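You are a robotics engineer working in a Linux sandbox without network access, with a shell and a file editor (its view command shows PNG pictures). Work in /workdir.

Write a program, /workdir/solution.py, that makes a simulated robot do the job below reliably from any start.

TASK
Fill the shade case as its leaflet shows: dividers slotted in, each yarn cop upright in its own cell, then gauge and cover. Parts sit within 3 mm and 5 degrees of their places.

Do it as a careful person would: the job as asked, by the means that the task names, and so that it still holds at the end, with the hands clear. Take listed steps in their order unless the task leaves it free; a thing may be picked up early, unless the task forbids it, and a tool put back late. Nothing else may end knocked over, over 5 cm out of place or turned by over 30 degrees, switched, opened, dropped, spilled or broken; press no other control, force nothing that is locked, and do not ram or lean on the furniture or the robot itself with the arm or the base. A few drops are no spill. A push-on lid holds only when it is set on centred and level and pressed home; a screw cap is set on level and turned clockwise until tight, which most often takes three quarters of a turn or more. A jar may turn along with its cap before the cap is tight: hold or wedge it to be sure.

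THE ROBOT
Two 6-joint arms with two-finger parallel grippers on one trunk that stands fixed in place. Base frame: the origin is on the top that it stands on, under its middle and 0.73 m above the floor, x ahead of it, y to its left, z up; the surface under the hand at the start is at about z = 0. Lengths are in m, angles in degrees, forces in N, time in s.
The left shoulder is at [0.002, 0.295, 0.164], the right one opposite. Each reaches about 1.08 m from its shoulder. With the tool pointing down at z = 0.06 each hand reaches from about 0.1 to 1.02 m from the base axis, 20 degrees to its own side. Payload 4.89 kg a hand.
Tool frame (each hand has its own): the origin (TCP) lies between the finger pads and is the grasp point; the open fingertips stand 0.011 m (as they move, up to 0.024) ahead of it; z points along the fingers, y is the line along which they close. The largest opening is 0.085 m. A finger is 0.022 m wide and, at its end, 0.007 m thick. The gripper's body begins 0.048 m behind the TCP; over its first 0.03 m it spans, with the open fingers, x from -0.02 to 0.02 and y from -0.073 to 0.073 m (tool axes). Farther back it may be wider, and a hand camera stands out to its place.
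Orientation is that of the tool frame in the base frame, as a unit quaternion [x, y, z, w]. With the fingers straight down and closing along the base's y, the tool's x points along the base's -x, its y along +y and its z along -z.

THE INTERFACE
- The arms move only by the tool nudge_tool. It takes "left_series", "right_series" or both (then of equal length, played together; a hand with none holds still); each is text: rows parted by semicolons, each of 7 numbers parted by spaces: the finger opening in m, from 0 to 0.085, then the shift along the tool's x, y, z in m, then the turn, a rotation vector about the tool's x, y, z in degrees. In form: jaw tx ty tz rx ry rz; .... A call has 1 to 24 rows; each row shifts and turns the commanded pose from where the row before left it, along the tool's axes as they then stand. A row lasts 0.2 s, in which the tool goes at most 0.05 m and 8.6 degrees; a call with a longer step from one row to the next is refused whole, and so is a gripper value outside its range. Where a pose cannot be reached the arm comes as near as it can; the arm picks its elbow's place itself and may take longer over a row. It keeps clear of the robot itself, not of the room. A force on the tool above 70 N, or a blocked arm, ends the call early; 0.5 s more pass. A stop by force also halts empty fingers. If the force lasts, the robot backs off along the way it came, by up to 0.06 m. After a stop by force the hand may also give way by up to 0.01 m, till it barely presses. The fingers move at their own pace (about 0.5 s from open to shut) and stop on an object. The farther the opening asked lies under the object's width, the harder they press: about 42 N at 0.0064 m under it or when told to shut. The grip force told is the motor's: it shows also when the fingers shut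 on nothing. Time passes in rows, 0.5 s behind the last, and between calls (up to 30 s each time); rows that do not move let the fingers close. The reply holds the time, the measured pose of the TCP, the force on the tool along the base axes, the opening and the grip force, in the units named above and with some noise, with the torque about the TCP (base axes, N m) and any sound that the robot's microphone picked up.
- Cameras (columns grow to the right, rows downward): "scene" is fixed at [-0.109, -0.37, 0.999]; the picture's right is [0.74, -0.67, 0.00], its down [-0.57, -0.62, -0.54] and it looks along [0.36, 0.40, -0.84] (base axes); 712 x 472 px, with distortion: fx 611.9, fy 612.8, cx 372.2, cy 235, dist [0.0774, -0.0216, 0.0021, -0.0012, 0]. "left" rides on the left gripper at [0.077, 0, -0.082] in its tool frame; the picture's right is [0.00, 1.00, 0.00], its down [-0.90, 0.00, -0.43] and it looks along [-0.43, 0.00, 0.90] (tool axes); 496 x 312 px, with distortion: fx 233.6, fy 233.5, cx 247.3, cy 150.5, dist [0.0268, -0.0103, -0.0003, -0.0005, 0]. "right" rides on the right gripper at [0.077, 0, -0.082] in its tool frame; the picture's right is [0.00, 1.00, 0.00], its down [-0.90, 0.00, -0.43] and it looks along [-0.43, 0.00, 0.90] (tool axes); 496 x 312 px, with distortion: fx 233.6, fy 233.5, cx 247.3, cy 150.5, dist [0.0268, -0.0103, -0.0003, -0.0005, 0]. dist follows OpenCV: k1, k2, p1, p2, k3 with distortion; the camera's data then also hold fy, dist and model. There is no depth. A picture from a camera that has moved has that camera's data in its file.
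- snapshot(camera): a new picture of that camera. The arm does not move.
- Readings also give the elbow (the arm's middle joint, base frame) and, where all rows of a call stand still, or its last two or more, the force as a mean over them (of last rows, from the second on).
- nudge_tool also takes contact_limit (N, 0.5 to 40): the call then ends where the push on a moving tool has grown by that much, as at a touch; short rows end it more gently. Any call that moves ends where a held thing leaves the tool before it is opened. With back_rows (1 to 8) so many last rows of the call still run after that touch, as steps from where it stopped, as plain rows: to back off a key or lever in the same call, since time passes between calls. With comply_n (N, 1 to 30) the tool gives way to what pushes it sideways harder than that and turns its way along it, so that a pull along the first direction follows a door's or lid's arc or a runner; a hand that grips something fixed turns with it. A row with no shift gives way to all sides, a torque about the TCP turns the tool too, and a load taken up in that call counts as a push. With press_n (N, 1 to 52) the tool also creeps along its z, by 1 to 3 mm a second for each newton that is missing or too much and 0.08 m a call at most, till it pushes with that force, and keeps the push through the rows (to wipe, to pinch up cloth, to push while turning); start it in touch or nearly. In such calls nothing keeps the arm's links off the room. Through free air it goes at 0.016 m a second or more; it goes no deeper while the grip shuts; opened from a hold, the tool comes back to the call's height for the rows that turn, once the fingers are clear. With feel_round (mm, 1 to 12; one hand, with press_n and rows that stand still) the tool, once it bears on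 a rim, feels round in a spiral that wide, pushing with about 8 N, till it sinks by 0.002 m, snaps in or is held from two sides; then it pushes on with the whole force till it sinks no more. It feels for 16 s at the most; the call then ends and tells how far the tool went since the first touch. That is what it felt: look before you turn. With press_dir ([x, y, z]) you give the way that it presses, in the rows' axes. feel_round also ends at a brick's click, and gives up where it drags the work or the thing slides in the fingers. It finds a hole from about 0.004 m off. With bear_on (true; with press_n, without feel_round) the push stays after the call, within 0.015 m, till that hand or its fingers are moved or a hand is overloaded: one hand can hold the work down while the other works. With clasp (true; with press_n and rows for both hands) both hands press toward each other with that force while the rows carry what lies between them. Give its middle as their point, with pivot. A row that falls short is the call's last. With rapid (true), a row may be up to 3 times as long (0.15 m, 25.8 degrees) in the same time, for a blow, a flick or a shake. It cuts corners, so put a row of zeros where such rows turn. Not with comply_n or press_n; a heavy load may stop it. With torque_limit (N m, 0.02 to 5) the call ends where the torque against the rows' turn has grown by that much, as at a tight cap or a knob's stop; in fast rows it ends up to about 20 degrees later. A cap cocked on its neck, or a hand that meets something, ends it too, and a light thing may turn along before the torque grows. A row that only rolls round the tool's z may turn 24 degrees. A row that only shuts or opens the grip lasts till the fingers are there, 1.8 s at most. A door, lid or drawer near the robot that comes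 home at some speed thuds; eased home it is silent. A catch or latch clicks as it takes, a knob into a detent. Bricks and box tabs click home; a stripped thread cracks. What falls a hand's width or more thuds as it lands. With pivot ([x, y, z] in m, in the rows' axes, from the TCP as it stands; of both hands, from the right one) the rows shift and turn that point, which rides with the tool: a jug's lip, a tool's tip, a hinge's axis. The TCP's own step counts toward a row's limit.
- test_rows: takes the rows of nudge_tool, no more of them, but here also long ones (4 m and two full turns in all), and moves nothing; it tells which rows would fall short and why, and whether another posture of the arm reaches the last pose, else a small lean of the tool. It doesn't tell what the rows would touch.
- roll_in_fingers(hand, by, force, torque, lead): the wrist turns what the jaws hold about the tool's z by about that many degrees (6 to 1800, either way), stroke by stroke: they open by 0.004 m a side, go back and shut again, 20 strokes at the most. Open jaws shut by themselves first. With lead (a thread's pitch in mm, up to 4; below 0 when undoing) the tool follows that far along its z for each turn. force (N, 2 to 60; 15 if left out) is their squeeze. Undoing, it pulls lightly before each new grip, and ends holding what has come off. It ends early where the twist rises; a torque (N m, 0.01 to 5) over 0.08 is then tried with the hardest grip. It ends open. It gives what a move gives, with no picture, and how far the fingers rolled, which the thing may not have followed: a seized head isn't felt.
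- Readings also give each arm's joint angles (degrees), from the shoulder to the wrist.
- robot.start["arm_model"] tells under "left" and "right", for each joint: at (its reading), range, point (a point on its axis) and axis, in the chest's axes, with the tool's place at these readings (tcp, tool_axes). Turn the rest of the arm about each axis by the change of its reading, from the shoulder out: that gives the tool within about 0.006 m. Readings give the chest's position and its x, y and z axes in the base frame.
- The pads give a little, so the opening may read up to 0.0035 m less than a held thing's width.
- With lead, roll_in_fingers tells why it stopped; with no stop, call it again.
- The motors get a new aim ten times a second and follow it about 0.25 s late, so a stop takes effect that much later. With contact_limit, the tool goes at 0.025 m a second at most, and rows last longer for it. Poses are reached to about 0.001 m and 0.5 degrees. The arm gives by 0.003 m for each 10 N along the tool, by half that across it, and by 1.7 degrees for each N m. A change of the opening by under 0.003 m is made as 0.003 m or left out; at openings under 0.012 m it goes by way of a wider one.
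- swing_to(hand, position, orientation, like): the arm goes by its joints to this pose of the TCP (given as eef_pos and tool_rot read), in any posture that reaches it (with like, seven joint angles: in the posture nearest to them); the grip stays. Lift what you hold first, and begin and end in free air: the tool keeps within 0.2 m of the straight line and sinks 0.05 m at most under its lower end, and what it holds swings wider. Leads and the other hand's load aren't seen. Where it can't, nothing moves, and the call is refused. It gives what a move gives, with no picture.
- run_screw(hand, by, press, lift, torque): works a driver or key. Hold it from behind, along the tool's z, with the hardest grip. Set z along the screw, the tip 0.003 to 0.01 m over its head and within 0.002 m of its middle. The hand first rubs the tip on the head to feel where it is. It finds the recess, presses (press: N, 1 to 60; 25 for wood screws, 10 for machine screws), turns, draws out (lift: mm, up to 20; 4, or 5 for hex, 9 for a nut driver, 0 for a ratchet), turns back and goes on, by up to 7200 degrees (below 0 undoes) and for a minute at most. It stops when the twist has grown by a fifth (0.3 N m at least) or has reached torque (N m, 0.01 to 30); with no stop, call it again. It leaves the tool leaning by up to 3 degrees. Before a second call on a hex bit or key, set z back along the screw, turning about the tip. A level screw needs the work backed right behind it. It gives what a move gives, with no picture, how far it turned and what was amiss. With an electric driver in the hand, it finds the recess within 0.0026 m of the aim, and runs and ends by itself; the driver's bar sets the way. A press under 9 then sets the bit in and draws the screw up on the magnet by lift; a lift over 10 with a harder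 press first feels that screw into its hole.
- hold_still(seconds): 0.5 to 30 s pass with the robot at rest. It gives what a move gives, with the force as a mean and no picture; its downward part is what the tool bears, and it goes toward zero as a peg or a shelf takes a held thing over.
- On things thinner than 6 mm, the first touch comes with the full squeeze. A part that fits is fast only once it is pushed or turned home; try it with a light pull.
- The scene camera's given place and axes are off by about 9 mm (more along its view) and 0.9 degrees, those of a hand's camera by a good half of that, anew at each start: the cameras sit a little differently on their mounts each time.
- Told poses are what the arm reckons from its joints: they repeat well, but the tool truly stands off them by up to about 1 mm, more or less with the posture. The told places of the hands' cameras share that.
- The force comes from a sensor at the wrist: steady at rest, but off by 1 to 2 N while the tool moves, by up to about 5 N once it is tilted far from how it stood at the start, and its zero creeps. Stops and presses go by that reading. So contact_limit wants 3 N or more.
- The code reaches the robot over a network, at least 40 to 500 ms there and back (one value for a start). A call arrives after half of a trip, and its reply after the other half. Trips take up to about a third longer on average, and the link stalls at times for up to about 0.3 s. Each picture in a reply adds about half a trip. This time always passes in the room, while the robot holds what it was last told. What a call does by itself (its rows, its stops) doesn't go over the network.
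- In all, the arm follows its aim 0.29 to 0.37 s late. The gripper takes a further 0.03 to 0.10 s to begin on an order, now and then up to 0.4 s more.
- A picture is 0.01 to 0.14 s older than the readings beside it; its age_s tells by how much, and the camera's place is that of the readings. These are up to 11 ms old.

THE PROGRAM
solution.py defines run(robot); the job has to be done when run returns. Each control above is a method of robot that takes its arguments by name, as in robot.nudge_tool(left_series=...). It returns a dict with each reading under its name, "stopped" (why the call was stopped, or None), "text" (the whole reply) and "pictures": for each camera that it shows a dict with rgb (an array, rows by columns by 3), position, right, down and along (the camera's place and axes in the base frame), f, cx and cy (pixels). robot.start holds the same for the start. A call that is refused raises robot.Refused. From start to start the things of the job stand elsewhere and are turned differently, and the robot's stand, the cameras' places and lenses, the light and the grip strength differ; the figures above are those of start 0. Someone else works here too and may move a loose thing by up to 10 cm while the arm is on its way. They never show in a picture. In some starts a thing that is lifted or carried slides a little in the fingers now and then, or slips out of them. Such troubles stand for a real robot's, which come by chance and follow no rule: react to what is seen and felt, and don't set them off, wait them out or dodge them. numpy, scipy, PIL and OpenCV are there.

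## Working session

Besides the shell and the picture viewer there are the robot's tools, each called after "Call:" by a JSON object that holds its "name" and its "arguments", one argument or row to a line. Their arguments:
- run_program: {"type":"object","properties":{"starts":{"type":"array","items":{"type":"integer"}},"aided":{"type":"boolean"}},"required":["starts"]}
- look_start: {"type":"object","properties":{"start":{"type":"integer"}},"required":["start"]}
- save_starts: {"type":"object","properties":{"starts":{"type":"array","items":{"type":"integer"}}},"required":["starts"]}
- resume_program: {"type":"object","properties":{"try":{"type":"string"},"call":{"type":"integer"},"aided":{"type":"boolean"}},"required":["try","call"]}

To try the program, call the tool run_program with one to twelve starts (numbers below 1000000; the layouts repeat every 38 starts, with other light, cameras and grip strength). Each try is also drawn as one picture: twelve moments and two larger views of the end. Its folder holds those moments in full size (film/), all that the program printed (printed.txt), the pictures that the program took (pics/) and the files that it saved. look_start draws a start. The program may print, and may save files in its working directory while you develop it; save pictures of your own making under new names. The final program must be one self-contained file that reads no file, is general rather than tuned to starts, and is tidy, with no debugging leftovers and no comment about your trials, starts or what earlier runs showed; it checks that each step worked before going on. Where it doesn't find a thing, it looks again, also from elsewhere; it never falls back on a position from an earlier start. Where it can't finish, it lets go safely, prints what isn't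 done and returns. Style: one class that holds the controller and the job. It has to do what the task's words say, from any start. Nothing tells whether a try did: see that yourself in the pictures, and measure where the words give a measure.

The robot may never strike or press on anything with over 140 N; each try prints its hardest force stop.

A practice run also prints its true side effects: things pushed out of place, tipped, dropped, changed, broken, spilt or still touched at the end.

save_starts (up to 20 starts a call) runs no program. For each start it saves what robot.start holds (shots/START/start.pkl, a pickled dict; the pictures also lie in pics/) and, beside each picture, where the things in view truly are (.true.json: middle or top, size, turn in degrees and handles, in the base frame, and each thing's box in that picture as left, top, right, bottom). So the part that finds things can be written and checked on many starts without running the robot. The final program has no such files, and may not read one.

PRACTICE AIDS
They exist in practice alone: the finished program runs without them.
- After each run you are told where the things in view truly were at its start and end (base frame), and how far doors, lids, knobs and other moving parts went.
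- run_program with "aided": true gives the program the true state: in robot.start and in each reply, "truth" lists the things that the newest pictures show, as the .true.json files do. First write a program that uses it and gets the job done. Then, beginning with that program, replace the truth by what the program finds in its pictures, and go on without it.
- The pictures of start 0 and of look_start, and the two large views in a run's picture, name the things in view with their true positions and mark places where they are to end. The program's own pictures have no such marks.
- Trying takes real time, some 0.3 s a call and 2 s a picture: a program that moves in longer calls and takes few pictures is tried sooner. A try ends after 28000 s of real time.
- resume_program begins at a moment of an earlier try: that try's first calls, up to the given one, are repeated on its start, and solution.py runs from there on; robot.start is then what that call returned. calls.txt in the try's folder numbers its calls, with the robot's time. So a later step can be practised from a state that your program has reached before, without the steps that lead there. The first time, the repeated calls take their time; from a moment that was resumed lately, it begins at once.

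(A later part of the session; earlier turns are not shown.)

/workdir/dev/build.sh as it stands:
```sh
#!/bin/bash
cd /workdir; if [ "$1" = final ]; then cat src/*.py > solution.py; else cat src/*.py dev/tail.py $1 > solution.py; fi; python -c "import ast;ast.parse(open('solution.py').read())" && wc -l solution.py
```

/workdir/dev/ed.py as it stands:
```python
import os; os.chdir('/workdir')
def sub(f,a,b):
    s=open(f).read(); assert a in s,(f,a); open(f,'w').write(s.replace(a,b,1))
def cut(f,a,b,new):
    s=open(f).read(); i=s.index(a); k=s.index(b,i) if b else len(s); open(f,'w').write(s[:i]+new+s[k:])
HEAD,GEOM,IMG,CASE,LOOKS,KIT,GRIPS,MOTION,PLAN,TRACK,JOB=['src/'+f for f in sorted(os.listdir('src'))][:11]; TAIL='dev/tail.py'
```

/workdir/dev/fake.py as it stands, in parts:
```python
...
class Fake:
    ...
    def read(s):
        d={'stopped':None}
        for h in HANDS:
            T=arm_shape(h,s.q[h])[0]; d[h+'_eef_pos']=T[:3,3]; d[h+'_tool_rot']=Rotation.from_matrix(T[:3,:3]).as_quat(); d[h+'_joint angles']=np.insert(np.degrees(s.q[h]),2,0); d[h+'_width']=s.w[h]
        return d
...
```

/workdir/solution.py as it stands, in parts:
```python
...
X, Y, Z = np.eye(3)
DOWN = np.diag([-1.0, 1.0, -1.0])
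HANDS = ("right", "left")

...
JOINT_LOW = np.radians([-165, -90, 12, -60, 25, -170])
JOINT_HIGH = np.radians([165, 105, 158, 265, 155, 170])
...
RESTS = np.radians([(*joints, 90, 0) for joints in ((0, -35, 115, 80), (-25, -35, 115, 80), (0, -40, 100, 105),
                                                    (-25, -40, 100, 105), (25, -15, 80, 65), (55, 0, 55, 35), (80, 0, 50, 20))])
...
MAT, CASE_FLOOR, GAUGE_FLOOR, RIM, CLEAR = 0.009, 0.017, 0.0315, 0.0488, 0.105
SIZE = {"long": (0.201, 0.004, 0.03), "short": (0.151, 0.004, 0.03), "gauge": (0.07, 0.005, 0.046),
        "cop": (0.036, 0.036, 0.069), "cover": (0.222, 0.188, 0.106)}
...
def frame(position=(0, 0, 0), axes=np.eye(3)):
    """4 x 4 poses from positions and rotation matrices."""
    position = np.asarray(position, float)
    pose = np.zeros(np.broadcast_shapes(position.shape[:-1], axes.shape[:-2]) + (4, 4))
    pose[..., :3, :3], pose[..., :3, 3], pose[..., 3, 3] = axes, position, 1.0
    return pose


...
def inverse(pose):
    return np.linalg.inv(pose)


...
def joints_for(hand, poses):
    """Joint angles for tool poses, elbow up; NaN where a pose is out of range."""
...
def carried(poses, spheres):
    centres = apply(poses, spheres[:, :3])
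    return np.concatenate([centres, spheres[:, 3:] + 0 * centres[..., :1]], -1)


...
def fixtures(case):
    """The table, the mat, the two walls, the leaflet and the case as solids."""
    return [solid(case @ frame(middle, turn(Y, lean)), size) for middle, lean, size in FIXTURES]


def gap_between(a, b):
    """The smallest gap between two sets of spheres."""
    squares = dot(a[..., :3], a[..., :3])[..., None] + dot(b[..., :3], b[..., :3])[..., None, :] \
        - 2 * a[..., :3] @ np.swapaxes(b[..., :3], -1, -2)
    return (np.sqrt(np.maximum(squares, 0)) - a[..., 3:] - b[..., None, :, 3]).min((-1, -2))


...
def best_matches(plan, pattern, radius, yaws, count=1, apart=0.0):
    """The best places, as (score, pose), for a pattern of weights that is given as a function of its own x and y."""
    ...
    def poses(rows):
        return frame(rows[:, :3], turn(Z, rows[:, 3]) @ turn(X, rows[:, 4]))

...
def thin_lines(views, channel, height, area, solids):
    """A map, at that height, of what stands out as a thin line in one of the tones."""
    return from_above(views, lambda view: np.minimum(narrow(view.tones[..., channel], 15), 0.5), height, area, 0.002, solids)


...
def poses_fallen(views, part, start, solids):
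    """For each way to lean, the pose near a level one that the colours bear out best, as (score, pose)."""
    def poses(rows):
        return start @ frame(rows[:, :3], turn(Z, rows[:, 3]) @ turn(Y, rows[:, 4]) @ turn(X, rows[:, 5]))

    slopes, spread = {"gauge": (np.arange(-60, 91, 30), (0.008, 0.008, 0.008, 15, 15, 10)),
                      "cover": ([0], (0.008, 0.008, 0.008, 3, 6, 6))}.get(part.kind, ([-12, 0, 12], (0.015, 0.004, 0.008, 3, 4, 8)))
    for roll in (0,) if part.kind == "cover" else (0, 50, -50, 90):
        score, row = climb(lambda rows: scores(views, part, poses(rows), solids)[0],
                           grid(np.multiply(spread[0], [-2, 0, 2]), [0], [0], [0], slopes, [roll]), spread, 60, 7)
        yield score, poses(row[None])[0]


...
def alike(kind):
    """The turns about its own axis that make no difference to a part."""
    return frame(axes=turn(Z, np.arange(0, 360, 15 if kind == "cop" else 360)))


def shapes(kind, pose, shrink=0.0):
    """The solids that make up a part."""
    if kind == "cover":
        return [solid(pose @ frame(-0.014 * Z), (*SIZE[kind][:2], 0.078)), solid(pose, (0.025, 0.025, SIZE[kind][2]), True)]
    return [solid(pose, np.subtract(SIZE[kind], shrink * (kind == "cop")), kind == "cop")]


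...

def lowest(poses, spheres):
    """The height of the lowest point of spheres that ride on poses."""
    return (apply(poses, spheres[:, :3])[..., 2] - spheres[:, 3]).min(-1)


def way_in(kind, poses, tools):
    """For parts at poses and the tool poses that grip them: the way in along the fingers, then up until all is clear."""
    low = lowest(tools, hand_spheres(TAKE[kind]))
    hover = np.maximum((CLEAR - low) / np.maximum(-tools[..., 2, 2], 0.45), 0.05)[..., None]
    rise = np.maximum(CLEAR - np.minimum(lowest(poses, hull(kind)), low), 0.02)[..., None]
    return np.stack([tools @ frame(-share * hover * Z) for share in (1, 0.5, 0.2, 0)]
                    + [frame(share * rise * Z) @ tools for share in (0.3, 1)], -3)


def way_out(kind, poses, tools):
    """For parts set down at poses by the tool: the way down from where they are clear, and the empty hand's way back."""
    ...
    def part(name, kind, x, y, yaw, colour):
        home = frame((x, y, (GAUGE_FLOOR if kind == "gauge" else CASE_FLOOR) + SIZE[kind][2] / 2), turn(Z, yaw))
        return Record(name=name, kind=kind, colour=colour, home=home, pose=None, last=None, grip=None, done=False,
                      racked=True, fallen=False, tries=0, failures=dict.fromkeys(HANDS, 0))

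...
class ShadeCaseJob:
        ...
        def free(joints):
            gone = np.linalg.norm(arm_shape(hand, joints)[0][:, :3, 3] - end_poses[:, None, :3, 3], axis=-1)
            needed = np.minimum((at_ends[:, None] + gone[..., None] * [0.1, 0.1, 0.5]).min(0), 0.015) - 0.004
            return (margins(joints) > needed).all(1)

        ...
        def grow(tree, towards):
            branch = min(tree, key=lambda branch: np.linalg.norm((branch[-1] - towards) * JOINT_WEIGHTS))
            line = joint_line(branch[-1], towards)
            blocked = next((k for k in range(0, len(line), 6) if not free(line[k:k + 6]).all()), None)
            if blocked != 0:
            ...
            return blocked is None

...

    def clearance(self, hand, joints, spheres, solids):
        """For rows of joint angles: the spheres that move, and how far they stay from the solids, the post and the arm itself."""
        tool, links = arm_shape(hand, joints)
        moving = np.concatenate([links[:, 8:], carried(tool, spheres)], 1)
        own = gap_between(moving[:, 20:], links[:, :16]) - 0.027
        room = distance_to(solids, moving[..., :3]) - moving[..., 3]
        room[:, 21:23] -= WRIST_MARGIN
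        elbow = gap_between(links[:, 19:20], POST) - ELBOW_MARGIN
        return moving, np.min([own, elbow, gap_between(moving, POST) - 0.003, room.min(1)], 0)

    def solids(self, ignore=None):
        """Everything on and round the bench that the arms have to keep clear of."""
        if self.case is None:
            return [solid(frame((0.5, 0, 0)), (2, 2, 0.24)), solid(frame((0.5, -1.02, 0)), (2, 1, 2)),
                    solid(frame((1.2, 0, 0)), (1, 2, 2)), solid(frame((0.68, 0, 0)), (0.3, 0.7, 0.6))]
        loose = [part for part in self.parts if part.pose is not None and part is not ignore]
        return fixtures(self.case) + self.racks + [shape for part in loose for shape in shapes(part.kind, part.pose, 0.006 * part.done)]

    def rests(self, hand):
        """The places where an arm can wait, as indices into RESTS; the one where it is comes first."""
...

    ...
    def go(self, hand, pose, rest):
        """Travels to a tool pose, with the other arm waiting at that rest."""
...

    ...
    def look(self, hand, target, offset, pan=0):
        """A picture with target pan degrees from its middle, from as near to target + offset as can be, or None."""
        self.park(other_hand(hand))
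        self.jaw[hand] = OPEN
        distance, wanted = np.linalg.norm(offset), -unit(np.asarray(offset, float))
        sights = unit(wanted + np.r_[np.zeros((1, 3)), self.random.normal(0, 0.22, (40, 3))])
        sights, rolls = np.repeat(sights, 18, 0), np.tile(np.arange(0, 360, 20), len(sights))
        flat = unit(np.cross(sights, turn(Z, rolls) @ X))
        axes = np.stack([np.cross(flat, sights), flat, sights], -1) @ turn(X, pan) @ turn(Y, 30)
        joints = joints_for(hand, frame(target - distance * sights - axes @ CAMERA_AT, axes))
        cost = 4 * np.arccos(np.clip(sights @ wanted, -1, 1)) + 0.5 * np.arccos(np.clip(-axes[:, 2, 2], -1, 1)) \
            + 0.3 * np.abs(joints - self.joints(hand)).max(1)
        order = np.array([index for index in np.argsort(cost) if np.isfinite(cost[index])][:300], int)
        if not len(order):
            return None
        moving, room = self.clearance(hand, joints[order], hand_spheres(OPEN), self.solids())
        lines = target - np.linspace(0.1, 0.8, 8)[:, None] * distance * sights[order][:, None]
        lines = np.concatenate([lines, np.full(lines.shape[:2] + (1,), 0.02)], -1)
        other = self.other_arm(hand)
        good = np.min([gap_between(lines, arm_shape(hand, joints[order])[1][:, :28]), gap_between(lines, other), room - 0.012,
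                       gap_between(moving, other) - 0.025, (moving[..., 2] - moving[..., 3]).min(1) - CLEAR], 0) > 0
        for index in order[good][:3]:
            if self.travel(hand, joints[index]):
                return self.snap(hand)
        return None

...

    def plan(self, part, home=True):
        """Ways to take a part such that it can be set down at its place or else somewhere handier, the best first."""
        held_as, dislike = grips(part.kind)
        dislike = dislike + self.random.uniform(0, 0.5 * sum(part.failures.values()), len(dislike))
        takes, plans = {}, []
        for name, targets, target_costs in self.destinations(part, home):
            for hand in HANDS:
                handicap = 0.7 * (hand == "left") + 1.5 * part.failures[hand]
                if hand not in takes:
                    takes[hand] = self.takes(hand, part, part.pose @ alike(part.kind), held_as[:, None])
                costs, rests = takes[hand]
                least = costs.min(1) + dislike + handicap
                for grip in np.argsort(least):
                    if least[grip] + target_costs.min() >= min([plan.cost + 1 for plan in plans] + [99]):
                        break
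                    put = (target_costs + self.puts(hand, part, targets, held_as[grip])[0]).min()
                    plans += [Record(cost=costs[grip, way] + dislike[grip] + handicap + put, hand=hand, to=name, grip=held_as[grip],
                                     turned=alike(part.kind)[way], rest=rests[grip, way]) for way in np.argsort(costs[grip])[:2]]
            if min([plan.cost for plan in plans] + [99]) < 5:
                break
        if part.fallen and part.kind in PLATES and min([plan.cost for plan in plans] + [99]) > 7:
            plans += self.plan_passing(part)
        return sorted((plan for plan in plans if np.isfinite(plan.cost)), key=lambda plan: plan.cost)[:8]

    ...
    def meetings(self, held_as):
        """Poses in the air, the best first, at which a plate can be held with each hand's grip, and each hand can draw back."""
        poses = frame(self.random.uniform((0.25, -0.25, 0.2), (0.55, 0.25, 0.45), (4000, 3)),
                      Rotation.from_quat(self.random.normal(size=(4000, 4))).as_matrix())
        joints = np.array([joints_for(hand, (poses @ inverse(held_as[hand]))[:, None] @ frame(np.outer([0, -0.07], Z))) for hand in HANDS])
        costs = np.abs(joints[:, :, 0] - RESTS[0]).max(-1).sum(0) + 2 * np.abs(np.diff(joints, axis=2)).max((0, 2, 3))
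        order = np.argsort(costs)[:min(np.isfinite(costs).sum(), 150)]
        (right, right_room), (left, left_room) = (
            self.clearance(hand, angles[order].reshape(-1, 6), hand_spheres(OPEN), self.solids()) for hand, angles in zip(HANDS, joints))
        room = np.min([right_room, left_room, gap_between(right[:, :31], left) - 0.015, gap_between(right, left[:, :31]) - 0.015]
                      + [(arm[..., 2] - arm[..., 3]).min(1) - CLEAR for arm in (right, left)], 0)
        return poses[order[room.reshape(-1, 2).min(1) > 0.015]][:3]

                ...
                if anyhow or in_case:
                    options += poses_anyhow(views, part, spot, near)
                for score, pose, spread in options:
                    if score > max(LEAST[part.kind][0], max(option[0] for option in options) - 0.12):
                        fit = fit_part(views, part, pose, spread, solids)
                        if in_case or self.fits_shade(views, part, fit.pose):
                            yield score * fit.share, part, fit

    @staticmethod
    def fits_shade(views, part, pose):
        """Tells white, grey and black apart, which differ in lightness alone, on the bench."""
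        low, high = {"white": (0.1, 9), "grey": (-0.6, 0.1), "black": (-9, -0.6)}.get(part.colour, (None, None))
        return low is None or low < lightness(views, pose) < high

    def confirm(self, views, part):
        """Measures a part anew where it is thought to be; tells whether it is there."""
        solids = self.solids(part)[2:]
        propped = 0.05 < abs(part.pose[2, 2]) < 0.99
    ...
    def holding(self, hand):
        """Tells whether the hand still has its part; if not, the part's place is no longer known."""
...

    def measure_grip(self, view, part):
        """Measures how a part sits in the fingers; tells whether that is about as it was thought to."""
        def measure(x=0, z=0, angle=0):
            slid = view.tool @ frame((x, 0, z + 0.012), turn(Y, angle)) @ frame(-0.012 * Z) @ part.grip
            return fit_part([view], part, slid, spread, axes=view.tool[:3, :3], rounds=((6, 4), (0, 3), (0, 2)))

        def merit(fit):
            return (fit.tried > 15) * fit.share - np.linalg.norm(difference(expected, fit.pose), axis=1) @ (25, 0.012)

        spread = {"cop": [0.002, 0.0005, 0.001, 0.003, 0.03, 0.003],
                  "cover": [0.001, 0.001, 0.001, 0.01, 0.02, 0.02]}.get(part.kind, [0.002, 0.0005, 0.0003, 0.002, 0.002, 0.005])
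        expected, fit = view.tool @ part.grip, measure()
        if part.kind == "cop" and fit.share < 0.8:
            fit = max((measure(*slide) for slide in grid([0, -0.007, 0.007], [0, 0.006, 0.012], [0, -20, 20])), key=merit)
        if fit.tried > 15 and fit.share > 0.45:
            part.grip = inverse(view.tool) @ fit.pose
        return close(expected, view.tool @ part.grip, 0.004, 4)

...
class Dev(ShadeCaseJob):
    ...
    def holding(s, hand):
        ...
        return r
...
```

```bash
cd /workdir/dev; python dg.py '031_*' | grep -v 'grip v.* True\|DROPPED\|AUDIT\|END\|SOUND\|LEVEL\|FALLEN.*err\|LOST.*w0.0' | cut -c1-150; cd ..; cat src/10_geom.py | sed -n '1,125p'
```

```text
== 031_start0
[240 491s] HANDOVER left right
== 031_start5
== 031_start9
[243 middle short d: STOP 250 stopped in row 6 (right hand): the held thing left the tool; the commanded pose is now the measured one
[243 middle short d: SHORT send<straight<pick<advance stopped in row 6 (right hand): the held thing left the tool; left [0.1 0.2 15.3] q [13. -4. 128.
[243 middle short d: pick None None
== 031_start12
[98 240s] HANDOVER left right
[250 middle short d: STOP 257 stopped in row 6 (right hand): the held thing left the tool; the commanded pose is now the measured one
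[250 middle short d: SHORT send<straight<pick<advance stopped in row 6 (right hand): the held thing left the tool; left [-0.2 0. 0.1] q [23. 2. 120. 1
[250 middle short d: pick None None
[308 middle short d: slot False calls 41 [-0.9 0. 9. ]
== 031_start21
[232 601s] HANDOVER left right
== 031_start26
== 031_start30
== 031_start32


# ---------------------------------------------------------------- geometry

def unit(v):
    return v / np.maximum(np.linalg.norm(v, axis=-1, keepdims=True), 1e-12)


def dot(a, b):
    return (a * b).sum(-1)


def turn(axis, degrees):
    """Rotation matrices about an axis."""
    vector = np.radians(degrees)[..., None] * axis
    return Rotation.from_rotvec(vector.reshape(-1, 3)).as_matrix().reshape(vector.shape[:-1] + (3, 3))


def frame(position=(0, 0, 0), axes=np.eye(3)):
    """4 x 4 poses from positions and rotation matrices."""
    position = np.asarray(position, float)
    pose = np.zeros(np.broadcast_shapes(position.shape[:-1], axes.shape[:-2]) + (4, 4))
    pose[..., :3, :3], pose[..., :3, 3], pose[..., 3, 3] = axes, position, 1.0
    return pose


def nudged(values):
    """The pose made of a shift (m) and a rotation vector (rad)."""
    return frame(values[:3], Rotation.from_rotvec(values[3:]).as_matrix())


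def inverse(pose):
    return np.linalg.inv(pose)


def apply(pose, points):
    return points @ np.swapaxes(pose[..., :3, :3], -1, -2) + pose[..., None, :3, 3]


def difference(a, b):
    """Shift (m) and rotation vector (degrees) from pose a to pose b, in the axes of a."""
    step = inverse(a) @ b
    return step[..., :3, 3], Rotation.from_matrix(step[..., :3, :3]).as_rotvec(degrees=True)


def close(a, b, shift, degrees):
    """Tells whether two poses differ by less than that shift and turn."""
    return bool(np.less(np.linalg.norm(difference(a, b), axis=1), (shift, degrees)).all())


def between(a, b, shares):
    """Poses on the straight way from a to b."""
    shift, rotation = difference(a, b)
    shares = np.asarray(shares, float)
    return a @ frame(shares[:, None] * shift, turn(unit(rotation), shares * np.linalg.norm(rotation)))


def grid(*axes):
    return np.stack(np.meshgrid(*axes, indexing="ij"), -1).reshape(-1, len(axes))


def other_hand(hand):
    return HANDS[hand == "right"]


def mirrored(hand, poses):
    flip = np.diag([1.0, -1.0, 1.0, 1.0])
    return poses if hand == "right" else flip @ poses @ flip


def wrist_of(poses):
    return poses[..., :3, 3] - HAND_LENGTH * poses[..., :3, 2]


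def joints_for(hand, poses):
    """Joint angles for tool poses, elbow up; NaN where a pose is out of range."""
    poses = mirrored(hand, poses)
    across, ahead = poses[..., :3, 0], poses[..., :3, 2]
    wrist = wrist_of(poses) - ARM_BASE
    with np.errstate(invalid="ignore"):
        pan = np.arctan2(wrist[..., 1], wrist[..., 0]) - np.arcsin(ARM_OFFSET / np.hypot(wrist[..., 0], wrist[..., 1]))
        out = np.stack([np.cos(pan), np.sin(pan), 0 * pan], -1)
        side = np.cross(Z, out)
        link = unit(np.cross(ahead, side))
        far, high = dot(wrist - WRIST_LINK * link, out), (wrist - WRIST_LINK * link)[..., 2]
        elbow = np.arccos((far ** 2 + high ** 2 - UPPER_ARM ** 2 - FOREARM ** 2) / (2 * UPPER_ARM * FOREARM))
        shoulder = np.arctan2(far, high) - np.arctan2(FOREARM * np.sin(elbow), UPPER_ARM + FOREARM * np.cos(elbow))
        bend = shoulder + elbow + np.arctan2(link[..., 2], dot(link, out))
        roll = np.arctan2(dot(np.cross(across, link), ahead), -dot(link, across))
        joints = np.stack([pan, shoulder, elbow, bend, np.arccos(dot(ahead, side)), roll], -1)
        return np.where(((joints > JOINT_LOW) & (joints < JOINT_HIGH)).all(-1, keepdims=True), joints, np.nan)


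def arm_shape(hand, joints):
    """The tool poses for joint angles, and the spheres (x, y, z, radius) that fill the arm's links."""
    pan, shoulder, elbow, bend, swivel, roll = np.moveaxis(joints, -1, 0)[..., None]
    out = np.cos(pan) * X + np.sin(pan) * Y
    side = np.cross(Z, out)
    upper, fore, link = (np.sin(a) * out + np.cos(a) * Z
                         for a in (shoulder, shoulder + elbow, shoulder + elbow - bend + np.pi / 2))
    ahead = np.cos(swivel) * side + np.sin(swivel) * np.cross(side, link)
    across = -np.cos(roll) * link - np.sin(roll) * np.cross(ahead, link)
    knee = ARM_BASE + UPPER_ARM * upper
    end = knee + FOREARM * fore
    wrist = end + ARM_OFFSET * side + WRIST_LINK * link
    tool = frame(wrist + HAND_LENGTH * ahead, np.stack([across, np.cross(ahead, across), ahead], -1))
    links = [(ARM_BASE - 0.15 * Z + 0 * out, 0.17 * Z, 5, 0.07),
             (ARM_BASE + 0.07 * side, 0.085 * side, 3, 0.064),
             (ARM_BASE + 0.138 * side + 0.05 * upper, 0.33 * upper, 8, 0.057),
             (knee + 0.02 * side, 0.135 * side, 4, 0.064),
             (knee + 0.007 * side + 0.05 * fore, 0.3 * fore, 8, 0.046),
             (end - 0.018 * side, 0.125 * side, 4, 0.045),
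             (wrist - 0.122 * link, 0.09 * link, 3, 0.045),
             (wrist - 0.022 * ahead, 0.085 * ahead, 4, 0.045)]
    centres = np.stack([start + share * run for start, run, count, _ in links for share in np.linspace(0, 1, count)], -2)
    radii = np.array([radius for _, _, count, radius in links for _ in range(count)])
    centres = centres if hand == "right" else centres * [1, -1, 1]
    return mirrored(hand, tool), np.concatenate([centres, radii[:, None] + 0 * centres[..., :1]], -1)


def joint_line(a, b):
    """Closely spaced joint angles from a to b."""
    return np.linspace(a, b, int(np.abs((b - a) * JOINT_WEIGHTS).max() / 0.08) + 2)
```

```bash
cd /workdir; dev/build.sh final; python -m pyflakes solution.py 2>&1 | head; python - <<'EOF'
import ast,re,collections
s=open('solution.py').read(); t=ast.parse(s)
names=collections.Counter(re.findall(r'[A-Za-z_]\w*',s))
for n in ast.walk(t):
    if isinstance(n,(ast.FunctionDef,ast.ClassDef)) and names[n.name]<2: print('unused',n.name)
    if isinstance(n,ast.Name) and isinstance(n.ctx,ast.Store) and names[n.id]<2: print('unused',n.id)
    if isinstance(n,ast.FunctionDef):
        used={m.id for m in ast.walk(n) if isinstance(m,ast.Name) and isinstance(m.ctx,ast.Load)}
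        for a in n.args.args:
            if a.arg not in used: print('arg',n.name,a.arg)
        for m in ast.walk(n):
            if isinstance(m,ast.Name) and isinstance(m.ctx,ast.Store) and m.id not in used and m.id!='_': print('local',n.name,m.id)
print([ (k,sum(len(l)>k for l in s.split('\n'))) for k in (120,125,130,135,140)])
EOF
awk 'length>130{print FILENAME":"FNR": "$0}' src/*.py | cut -c5-
```

```text
1979 solution.py
python3.13: No module named pyflakes
unused DOWN
unused __init__
arg clearance self
arg measure_grip self
[(120, 81), (125, 47), (130, 19), (135, 8), (140, 1)]
00_head.py:48:                          (-0.12, -0.42, (0.18, 0.06, 0.3)), (-0.05, -0.25, (0.03, -0.03, 0.32)), (-0.18, -0.2, (0.14, 0.05, 0.31)),
20_image.py:33:     """For each pixel, how far the camera sees before the robot is in the way; against the walls and the leaflet, just past the fingers."""
30_case.py:46:     plan = from_above([view], lambda v: np.clip(2 * v.tones[..., 1] - v.tones[..., 0], 0, 0.8), RIM, (0.05, 0.7, -0.4, 0.45), 0.003)
40_kit.py:72:     score, row = climb(rate, grid(*spot[:, None], np.arange(0, 360, 30), np.arange(15, 180, 30)), (0.01, 0.01, 0.012, 20, 20), 250)
40_kit.py:107:     return best_matches(thin_lines(views, 2, height, area, solids), pattern, 0.155, np.arange(-90, 90, 2))[0][1] @ frame(-0.0245 * Z)
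40_kit.py:130:                       "cover": ([0], (0.008, 0.008, 0.008, 3, 6, 6))}.get(part.kind, ([-12, 0, 12], (0.015, 0.004, 0.008, 3, 4, 8)))
45_grips.py:27:         ways = [(grip(0.016, lean, (x, 0, SIZE[kind][2] / 2 - 0.006 + 0.002 * (kind == "gauge"))), 40 * abs(x - best) + abs(lean) / 10)
45_grips.py:116:             + [part(f"{where} short divider", "short", 0, y, 0, "wood") for where, y in (("left", 0.05), ("middle", 0), ("right", -0.05))]
50_motion.py:99:             return np.stack([room, gap_between(moving, other) - 0.012, (moving[..., 2] - moving[..., 3]).min(-1) - CLEAR + 0.01], 1)
50_motion.py:129:             grow(near, np.clip(middle + swing + (RESTS[0] - middle) * self.random.uniform(0, 0.5) * [0, 1, 1, 1, 1, 0], JOINT_LOW, JOINT_HIGH))
50_motion.py:166:         return fixtures(self.case) + self.racks + [shape for part in loose for shape in shapes(part.kind, part.pose, 0.006 * part.done)]
60_plan.py:66:             if free[index] > 0.045 and 0.3 < reach[index] < 0.85 and all(np.linalg.norm(spots[index] - spots[k]) > 0.07 for k in chosen):
60_plan.py:106:                     plans += [Record(cost=costs[grip, way] + dislike[grip] + handicap + put, hand=hand, to=name, grip=held_as[grip],
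60_plan.py:129:                 costs = costs + dislike + 1.5 * part.failures[hand] + self.random.uniform(0, 0.5 * sum(part.failures.values()), len(costs))
60_plan.py:141:         joints = np.array([joints_for(hand, (poses @ inverse(held_as[hand]))[:, None] @ frame(np.outer([0, -0.07], Z))) for hand in HANDS])
60_plan.py:145:             self.clearance(hand, angles[order].reshape(-1, 6), hand_spheres(OPEN), self.solids()) for hand, angles in zip(HANDS, joints))
60_plan.py:154:         return [Record(cost=costs[k], to=name, target=poses[k], rest=rests[k]) for k in np.argsort(costs)[:5] if np.isfinite(costs[k])]
80_job.py:116:             if self.holding(hand) and self.go(hand, way_out(part.kind, plan.target, plan.target @ inverse(part.grip))[0], plan.rest):
80_job.py:288:         others = [other for other in self.parts if other is not part and other.kind in (from_case if other.done else ("cop", "cover"))]
```

```bash
cd /workdir/dev; cp -r ../src /tmp/src_031; cat > /tmp/e.py <<'EOF'
from ed import *
sub(HEAD,'DOWN = np.diag([-1.0, 1.0, -1.0])\n','')
sub(HEAD,''' (-0.18, -0.2, (0.14, 0.05, 0.31)),
                         (-0.17,''','''
                         (-0.18, -0.2, (0.14, 0.05, 0.31)), (-0.17,''')
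sub(IMG,'how far the camera sees before the robot is in the way; against the walls and the leaflet, just past the fingers.','how far the camera sees before the robot is in the way; toward walls and leaflet, just past the fingers.')
sub(CASE,'0, 0.8), RIM, (0.05, 0.7','0, 0.8),\n                      RIM, (0.05, 0.7')
sub(KIT,'np.arange(15, 180, 30)), (0.01','np.arange(15, 180, 30)),\n                       (0.01')
sub(KIT,'''    return best_matches(thin_lines(views, 2, height, area, solids), pattern,''','''    plan = thin_lines(views, 2, height, area, solids)
    return best_matches(plan, pattern,''')
cut(KIT,'    slopes, spread = {"gauge"','    for roll in','''    slopes, spread = {"wood": ([-12, 0, 12], (0.015, 0.004, 0.008, 3, 4, 8)),
                      "brass": (np.arange(-60, 91, 30), (0.008, 0.008, 0.008, 15, 15, 10)),
                      "frame": ([0], (0.008, 0.008, 0.008, 3, 6, 6))}[part.colour]
''')
sub(GRIPS,'''        ways = [(grip(0.016, lean, (x, 0, SIZE[kind][2] / 2 - 0.006 + 0.002 * (kind == "gauge"))), 40''','''        height = SIZE[kind][2] / 2 - 0.006 + 0.002 * (kind == "gauge")
        ways = [(grip(0.016, lean, (x, 0, height)), 40''')
sub(GRIPS,'0, y, 0, "wood") for where, y in','0, y, 0, "wood")\n               for where, y in')
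sub(MOTION,'gap_between(moving, other) - 0.012, (moving[..., 2] - moving[..., 3]).min(-1) - CLEAR + 0.01], 1)','gap_between(moving, other) - 0.012, underside(moving) - CLEAR + 0.01], 1)')
sub(MOTION,'(moving[..., 2] - moving[..., 3]).min(1) - CLEAR]','underside(moving) - CLEAR]')
sub(PLAN,'(arm[..., 2] - arm[..., 3]).min(1) - CLEAR','underside(arm) - CLEAR')
cut(GRIPS,'def lowest','def way_in','''def underside(spheres):
    """The height of the lowest point of spheres."""
    return (spheres[..., 2] - spheres[..., 3]).min(-1)


def lowest(poses, spheres):
    """The same for spheres that ride on poses."""
    return underside(carried(poses, spheres))


''')
sub(MOTION,'''            grow(near, np.clip(middle + swing + (RESTS[0] - middle) * self.random.uniform(0, 0.5) * [0, 1, 1, 1, 1, 0], JOINT_LOW, JOINT_HIGH))''','''            swing += (RESTS[0] - middle) * self.random.uniform(0, 0.5) * [0, 1, 1, 1, 1, 0]
            grow(near, np.clip(middle + swing, JOINT_LOW, JOINT_HIGH))''')
sub(MOTION,'''        loose = [part for part in self.parts if part.pose is not None and part is not ignore]
        return fixtures(self.case) + self.racks + [shape for part in loose for shape in shapes(part.kind, part.pose, 0.006 * part.done)]''','''        loose = [shape for part in self.parts if part.pose is not None and part is not ignore
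                 for shape in shapes(part.kind, part.pose, 0.006 * part.done)]
        return fixtures(self.case) + self.racks + loose''')
sub(PLAN,'''            if free[index] > 0.045 and 0.3 < reach[index] < 0.85 and all(np.linalg.norm(spots[index] - spots[k]) > 0.07 for k in chosen):
''','''            if (free[index] > 0.045 and 0.3 < reach[index] < 0.85
                    and all(np.linalg.norm(spots[index] - spots[k]) > 0.07 for k in chosen)):
''')
sub(PLAN,'''hand=hand, to=name, grip=held_as[grip],
                                     turned=alike(part.kind)[way], rest=rests[grip, way]) for way''','''hand=hand, to=name,
                                     grip=held_as[grip], turned=alike(part.kind)[way], rest=rests[grip, way])
                              for way''')
sub(PLAN,'''                costs = costs + dislike + 1.5 * part.failures[hand] + self.random.uniform(0, 0.5 * sum(part.failures.values()), len(costs))
''','''                costs += dislike + 1.5 * part.failures[hand] + self.variety(part, len(costs))
''')
sub(PLAN,'''dislike = dislike + self.random.uniform(0, 0.5 * sum(part.failures.values()), len(dislike))''','''dislike = dislike + self.variety(part, len(dislike))''')
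sub(PLAN,'''    def plan(self''','''    def variety(self, part, count):
        """Random costs that bring other grips forward once taking a part has failed."""
        return self.random.uniform(0, 0.5 * sum(part.failures.values()), count)

    def plan(self''')
sub(PLAN,'''        joints = np.array([joints_for(hand, (poses @ inverse(held_as[hand]))[:, None] @ frame(np.outer([0, -0.07], Z))) for hand in HANDS])
''','''        drawn_back = frame(np.outer([0, -0.07], Z))
        joints = np.array([joints_for(hand, (poses @ inverse(held_as[hand]))[:, None] @ drawn_back) for hand in HANDS])
''')
sub(PLAN,'self.solids()) for hand, angles in zip','self.solids())\n            for hand, angles in zip')
sub(PLAN,'rest=rests[k]) for k in np.argsort(costs)[:5]','rest=rests[k])\n                for k in np.argsort(costs)[:5]')
sub(JOB,'''            if self.holding(hand) and self.go(hand, way_out(part.kind, plan.target, plan.target @ inverse(part.grip))[0], plan.rest):
''','''            above = way_out(part.kind, plan.target, plan.target @ inverse(part.grip))[0]
            if self.holding(hand) and self.go(hand, above, plan.rest):
''')
sub(JOB,'''        others = [other for other in self.parts if other is not part and other.kind in (from_case''','''        others = [other for other in self.parts
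                  if other is not part and other.kind in (from_case''')
sub(JOB,'''    def measure_grip(self, view, part):''','''    @staticmethod
    def measure_grip(view, part):''')
sub(MOTION,'''    def clearance(self, hand,''','''    @staticmethod
    def clearance(hand,''')
EOF
./pd /tmp/e.py; ./build.sh; python t_plan.py "range(0,38,6)" 2>&1 | tail -4 | cut -c1-200;  ./build.sh final; cd ..; awk 'length>130' solution.py; grep -n -i '#' solution.py | grep -v -- '-----' | cut -c1-140
```

```text
2149 solution.py
Counter({'rhome': 68, 'lhome': 8, 'rlay': 4, 'llay': 2}) 91.80068445205688
2004 solution.py
12:# The arm. The left one is the mirror image of the right one.
26:# Heights over the table, and the parts' sizes along their own axes (z is up as they are to stand).
31:# The bench in the case's frame (the middle of the cells, on the table): middle, lean about y, size.
32:FIXTURES = [((0, 0, -0.5), 0, (3, 3, 1)),                      # table
33:            ((0.12, 0, 0), 0, (0.58, 0.86, 2 * MAT)),          # mat
34:            ((0, -1.11, 0), 0, (3, 1, 3)),                     # side wall
35:            ((0.91, 0, 0), 0, (1, 3, 3)),                      # back wall
36:            ((0.367, 0, 0.112), 30, (0.16, 0.425, 0.33)),      # leaflet
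37:            ((-0.007, 0, 0), 0, (0.22, 0.27, 2 * CASE_FLOOR)), # the case's plinth, then its walls
42:# Where the cameras look from: offsets from the case, and spots in the case's frame with an offset from each.
52:# The leaflet's order, row by row from the back left, with each yarn's tones against the mat (see tones).
578:# For each kind: where its colour shows (weight 1) and where it does not.
594:# Where a plate shows dark marks that tell its top from its bottom: the slots, and the gauge's print.
715:# How far from a rough pose a part that stays level is expected: shift (m) and turn (rad).
718:# What a find must reach: the score of its colour, the share of its edges that are met, and their product.
721:# The colours of the parts that may be taken for one that has fallen.
```

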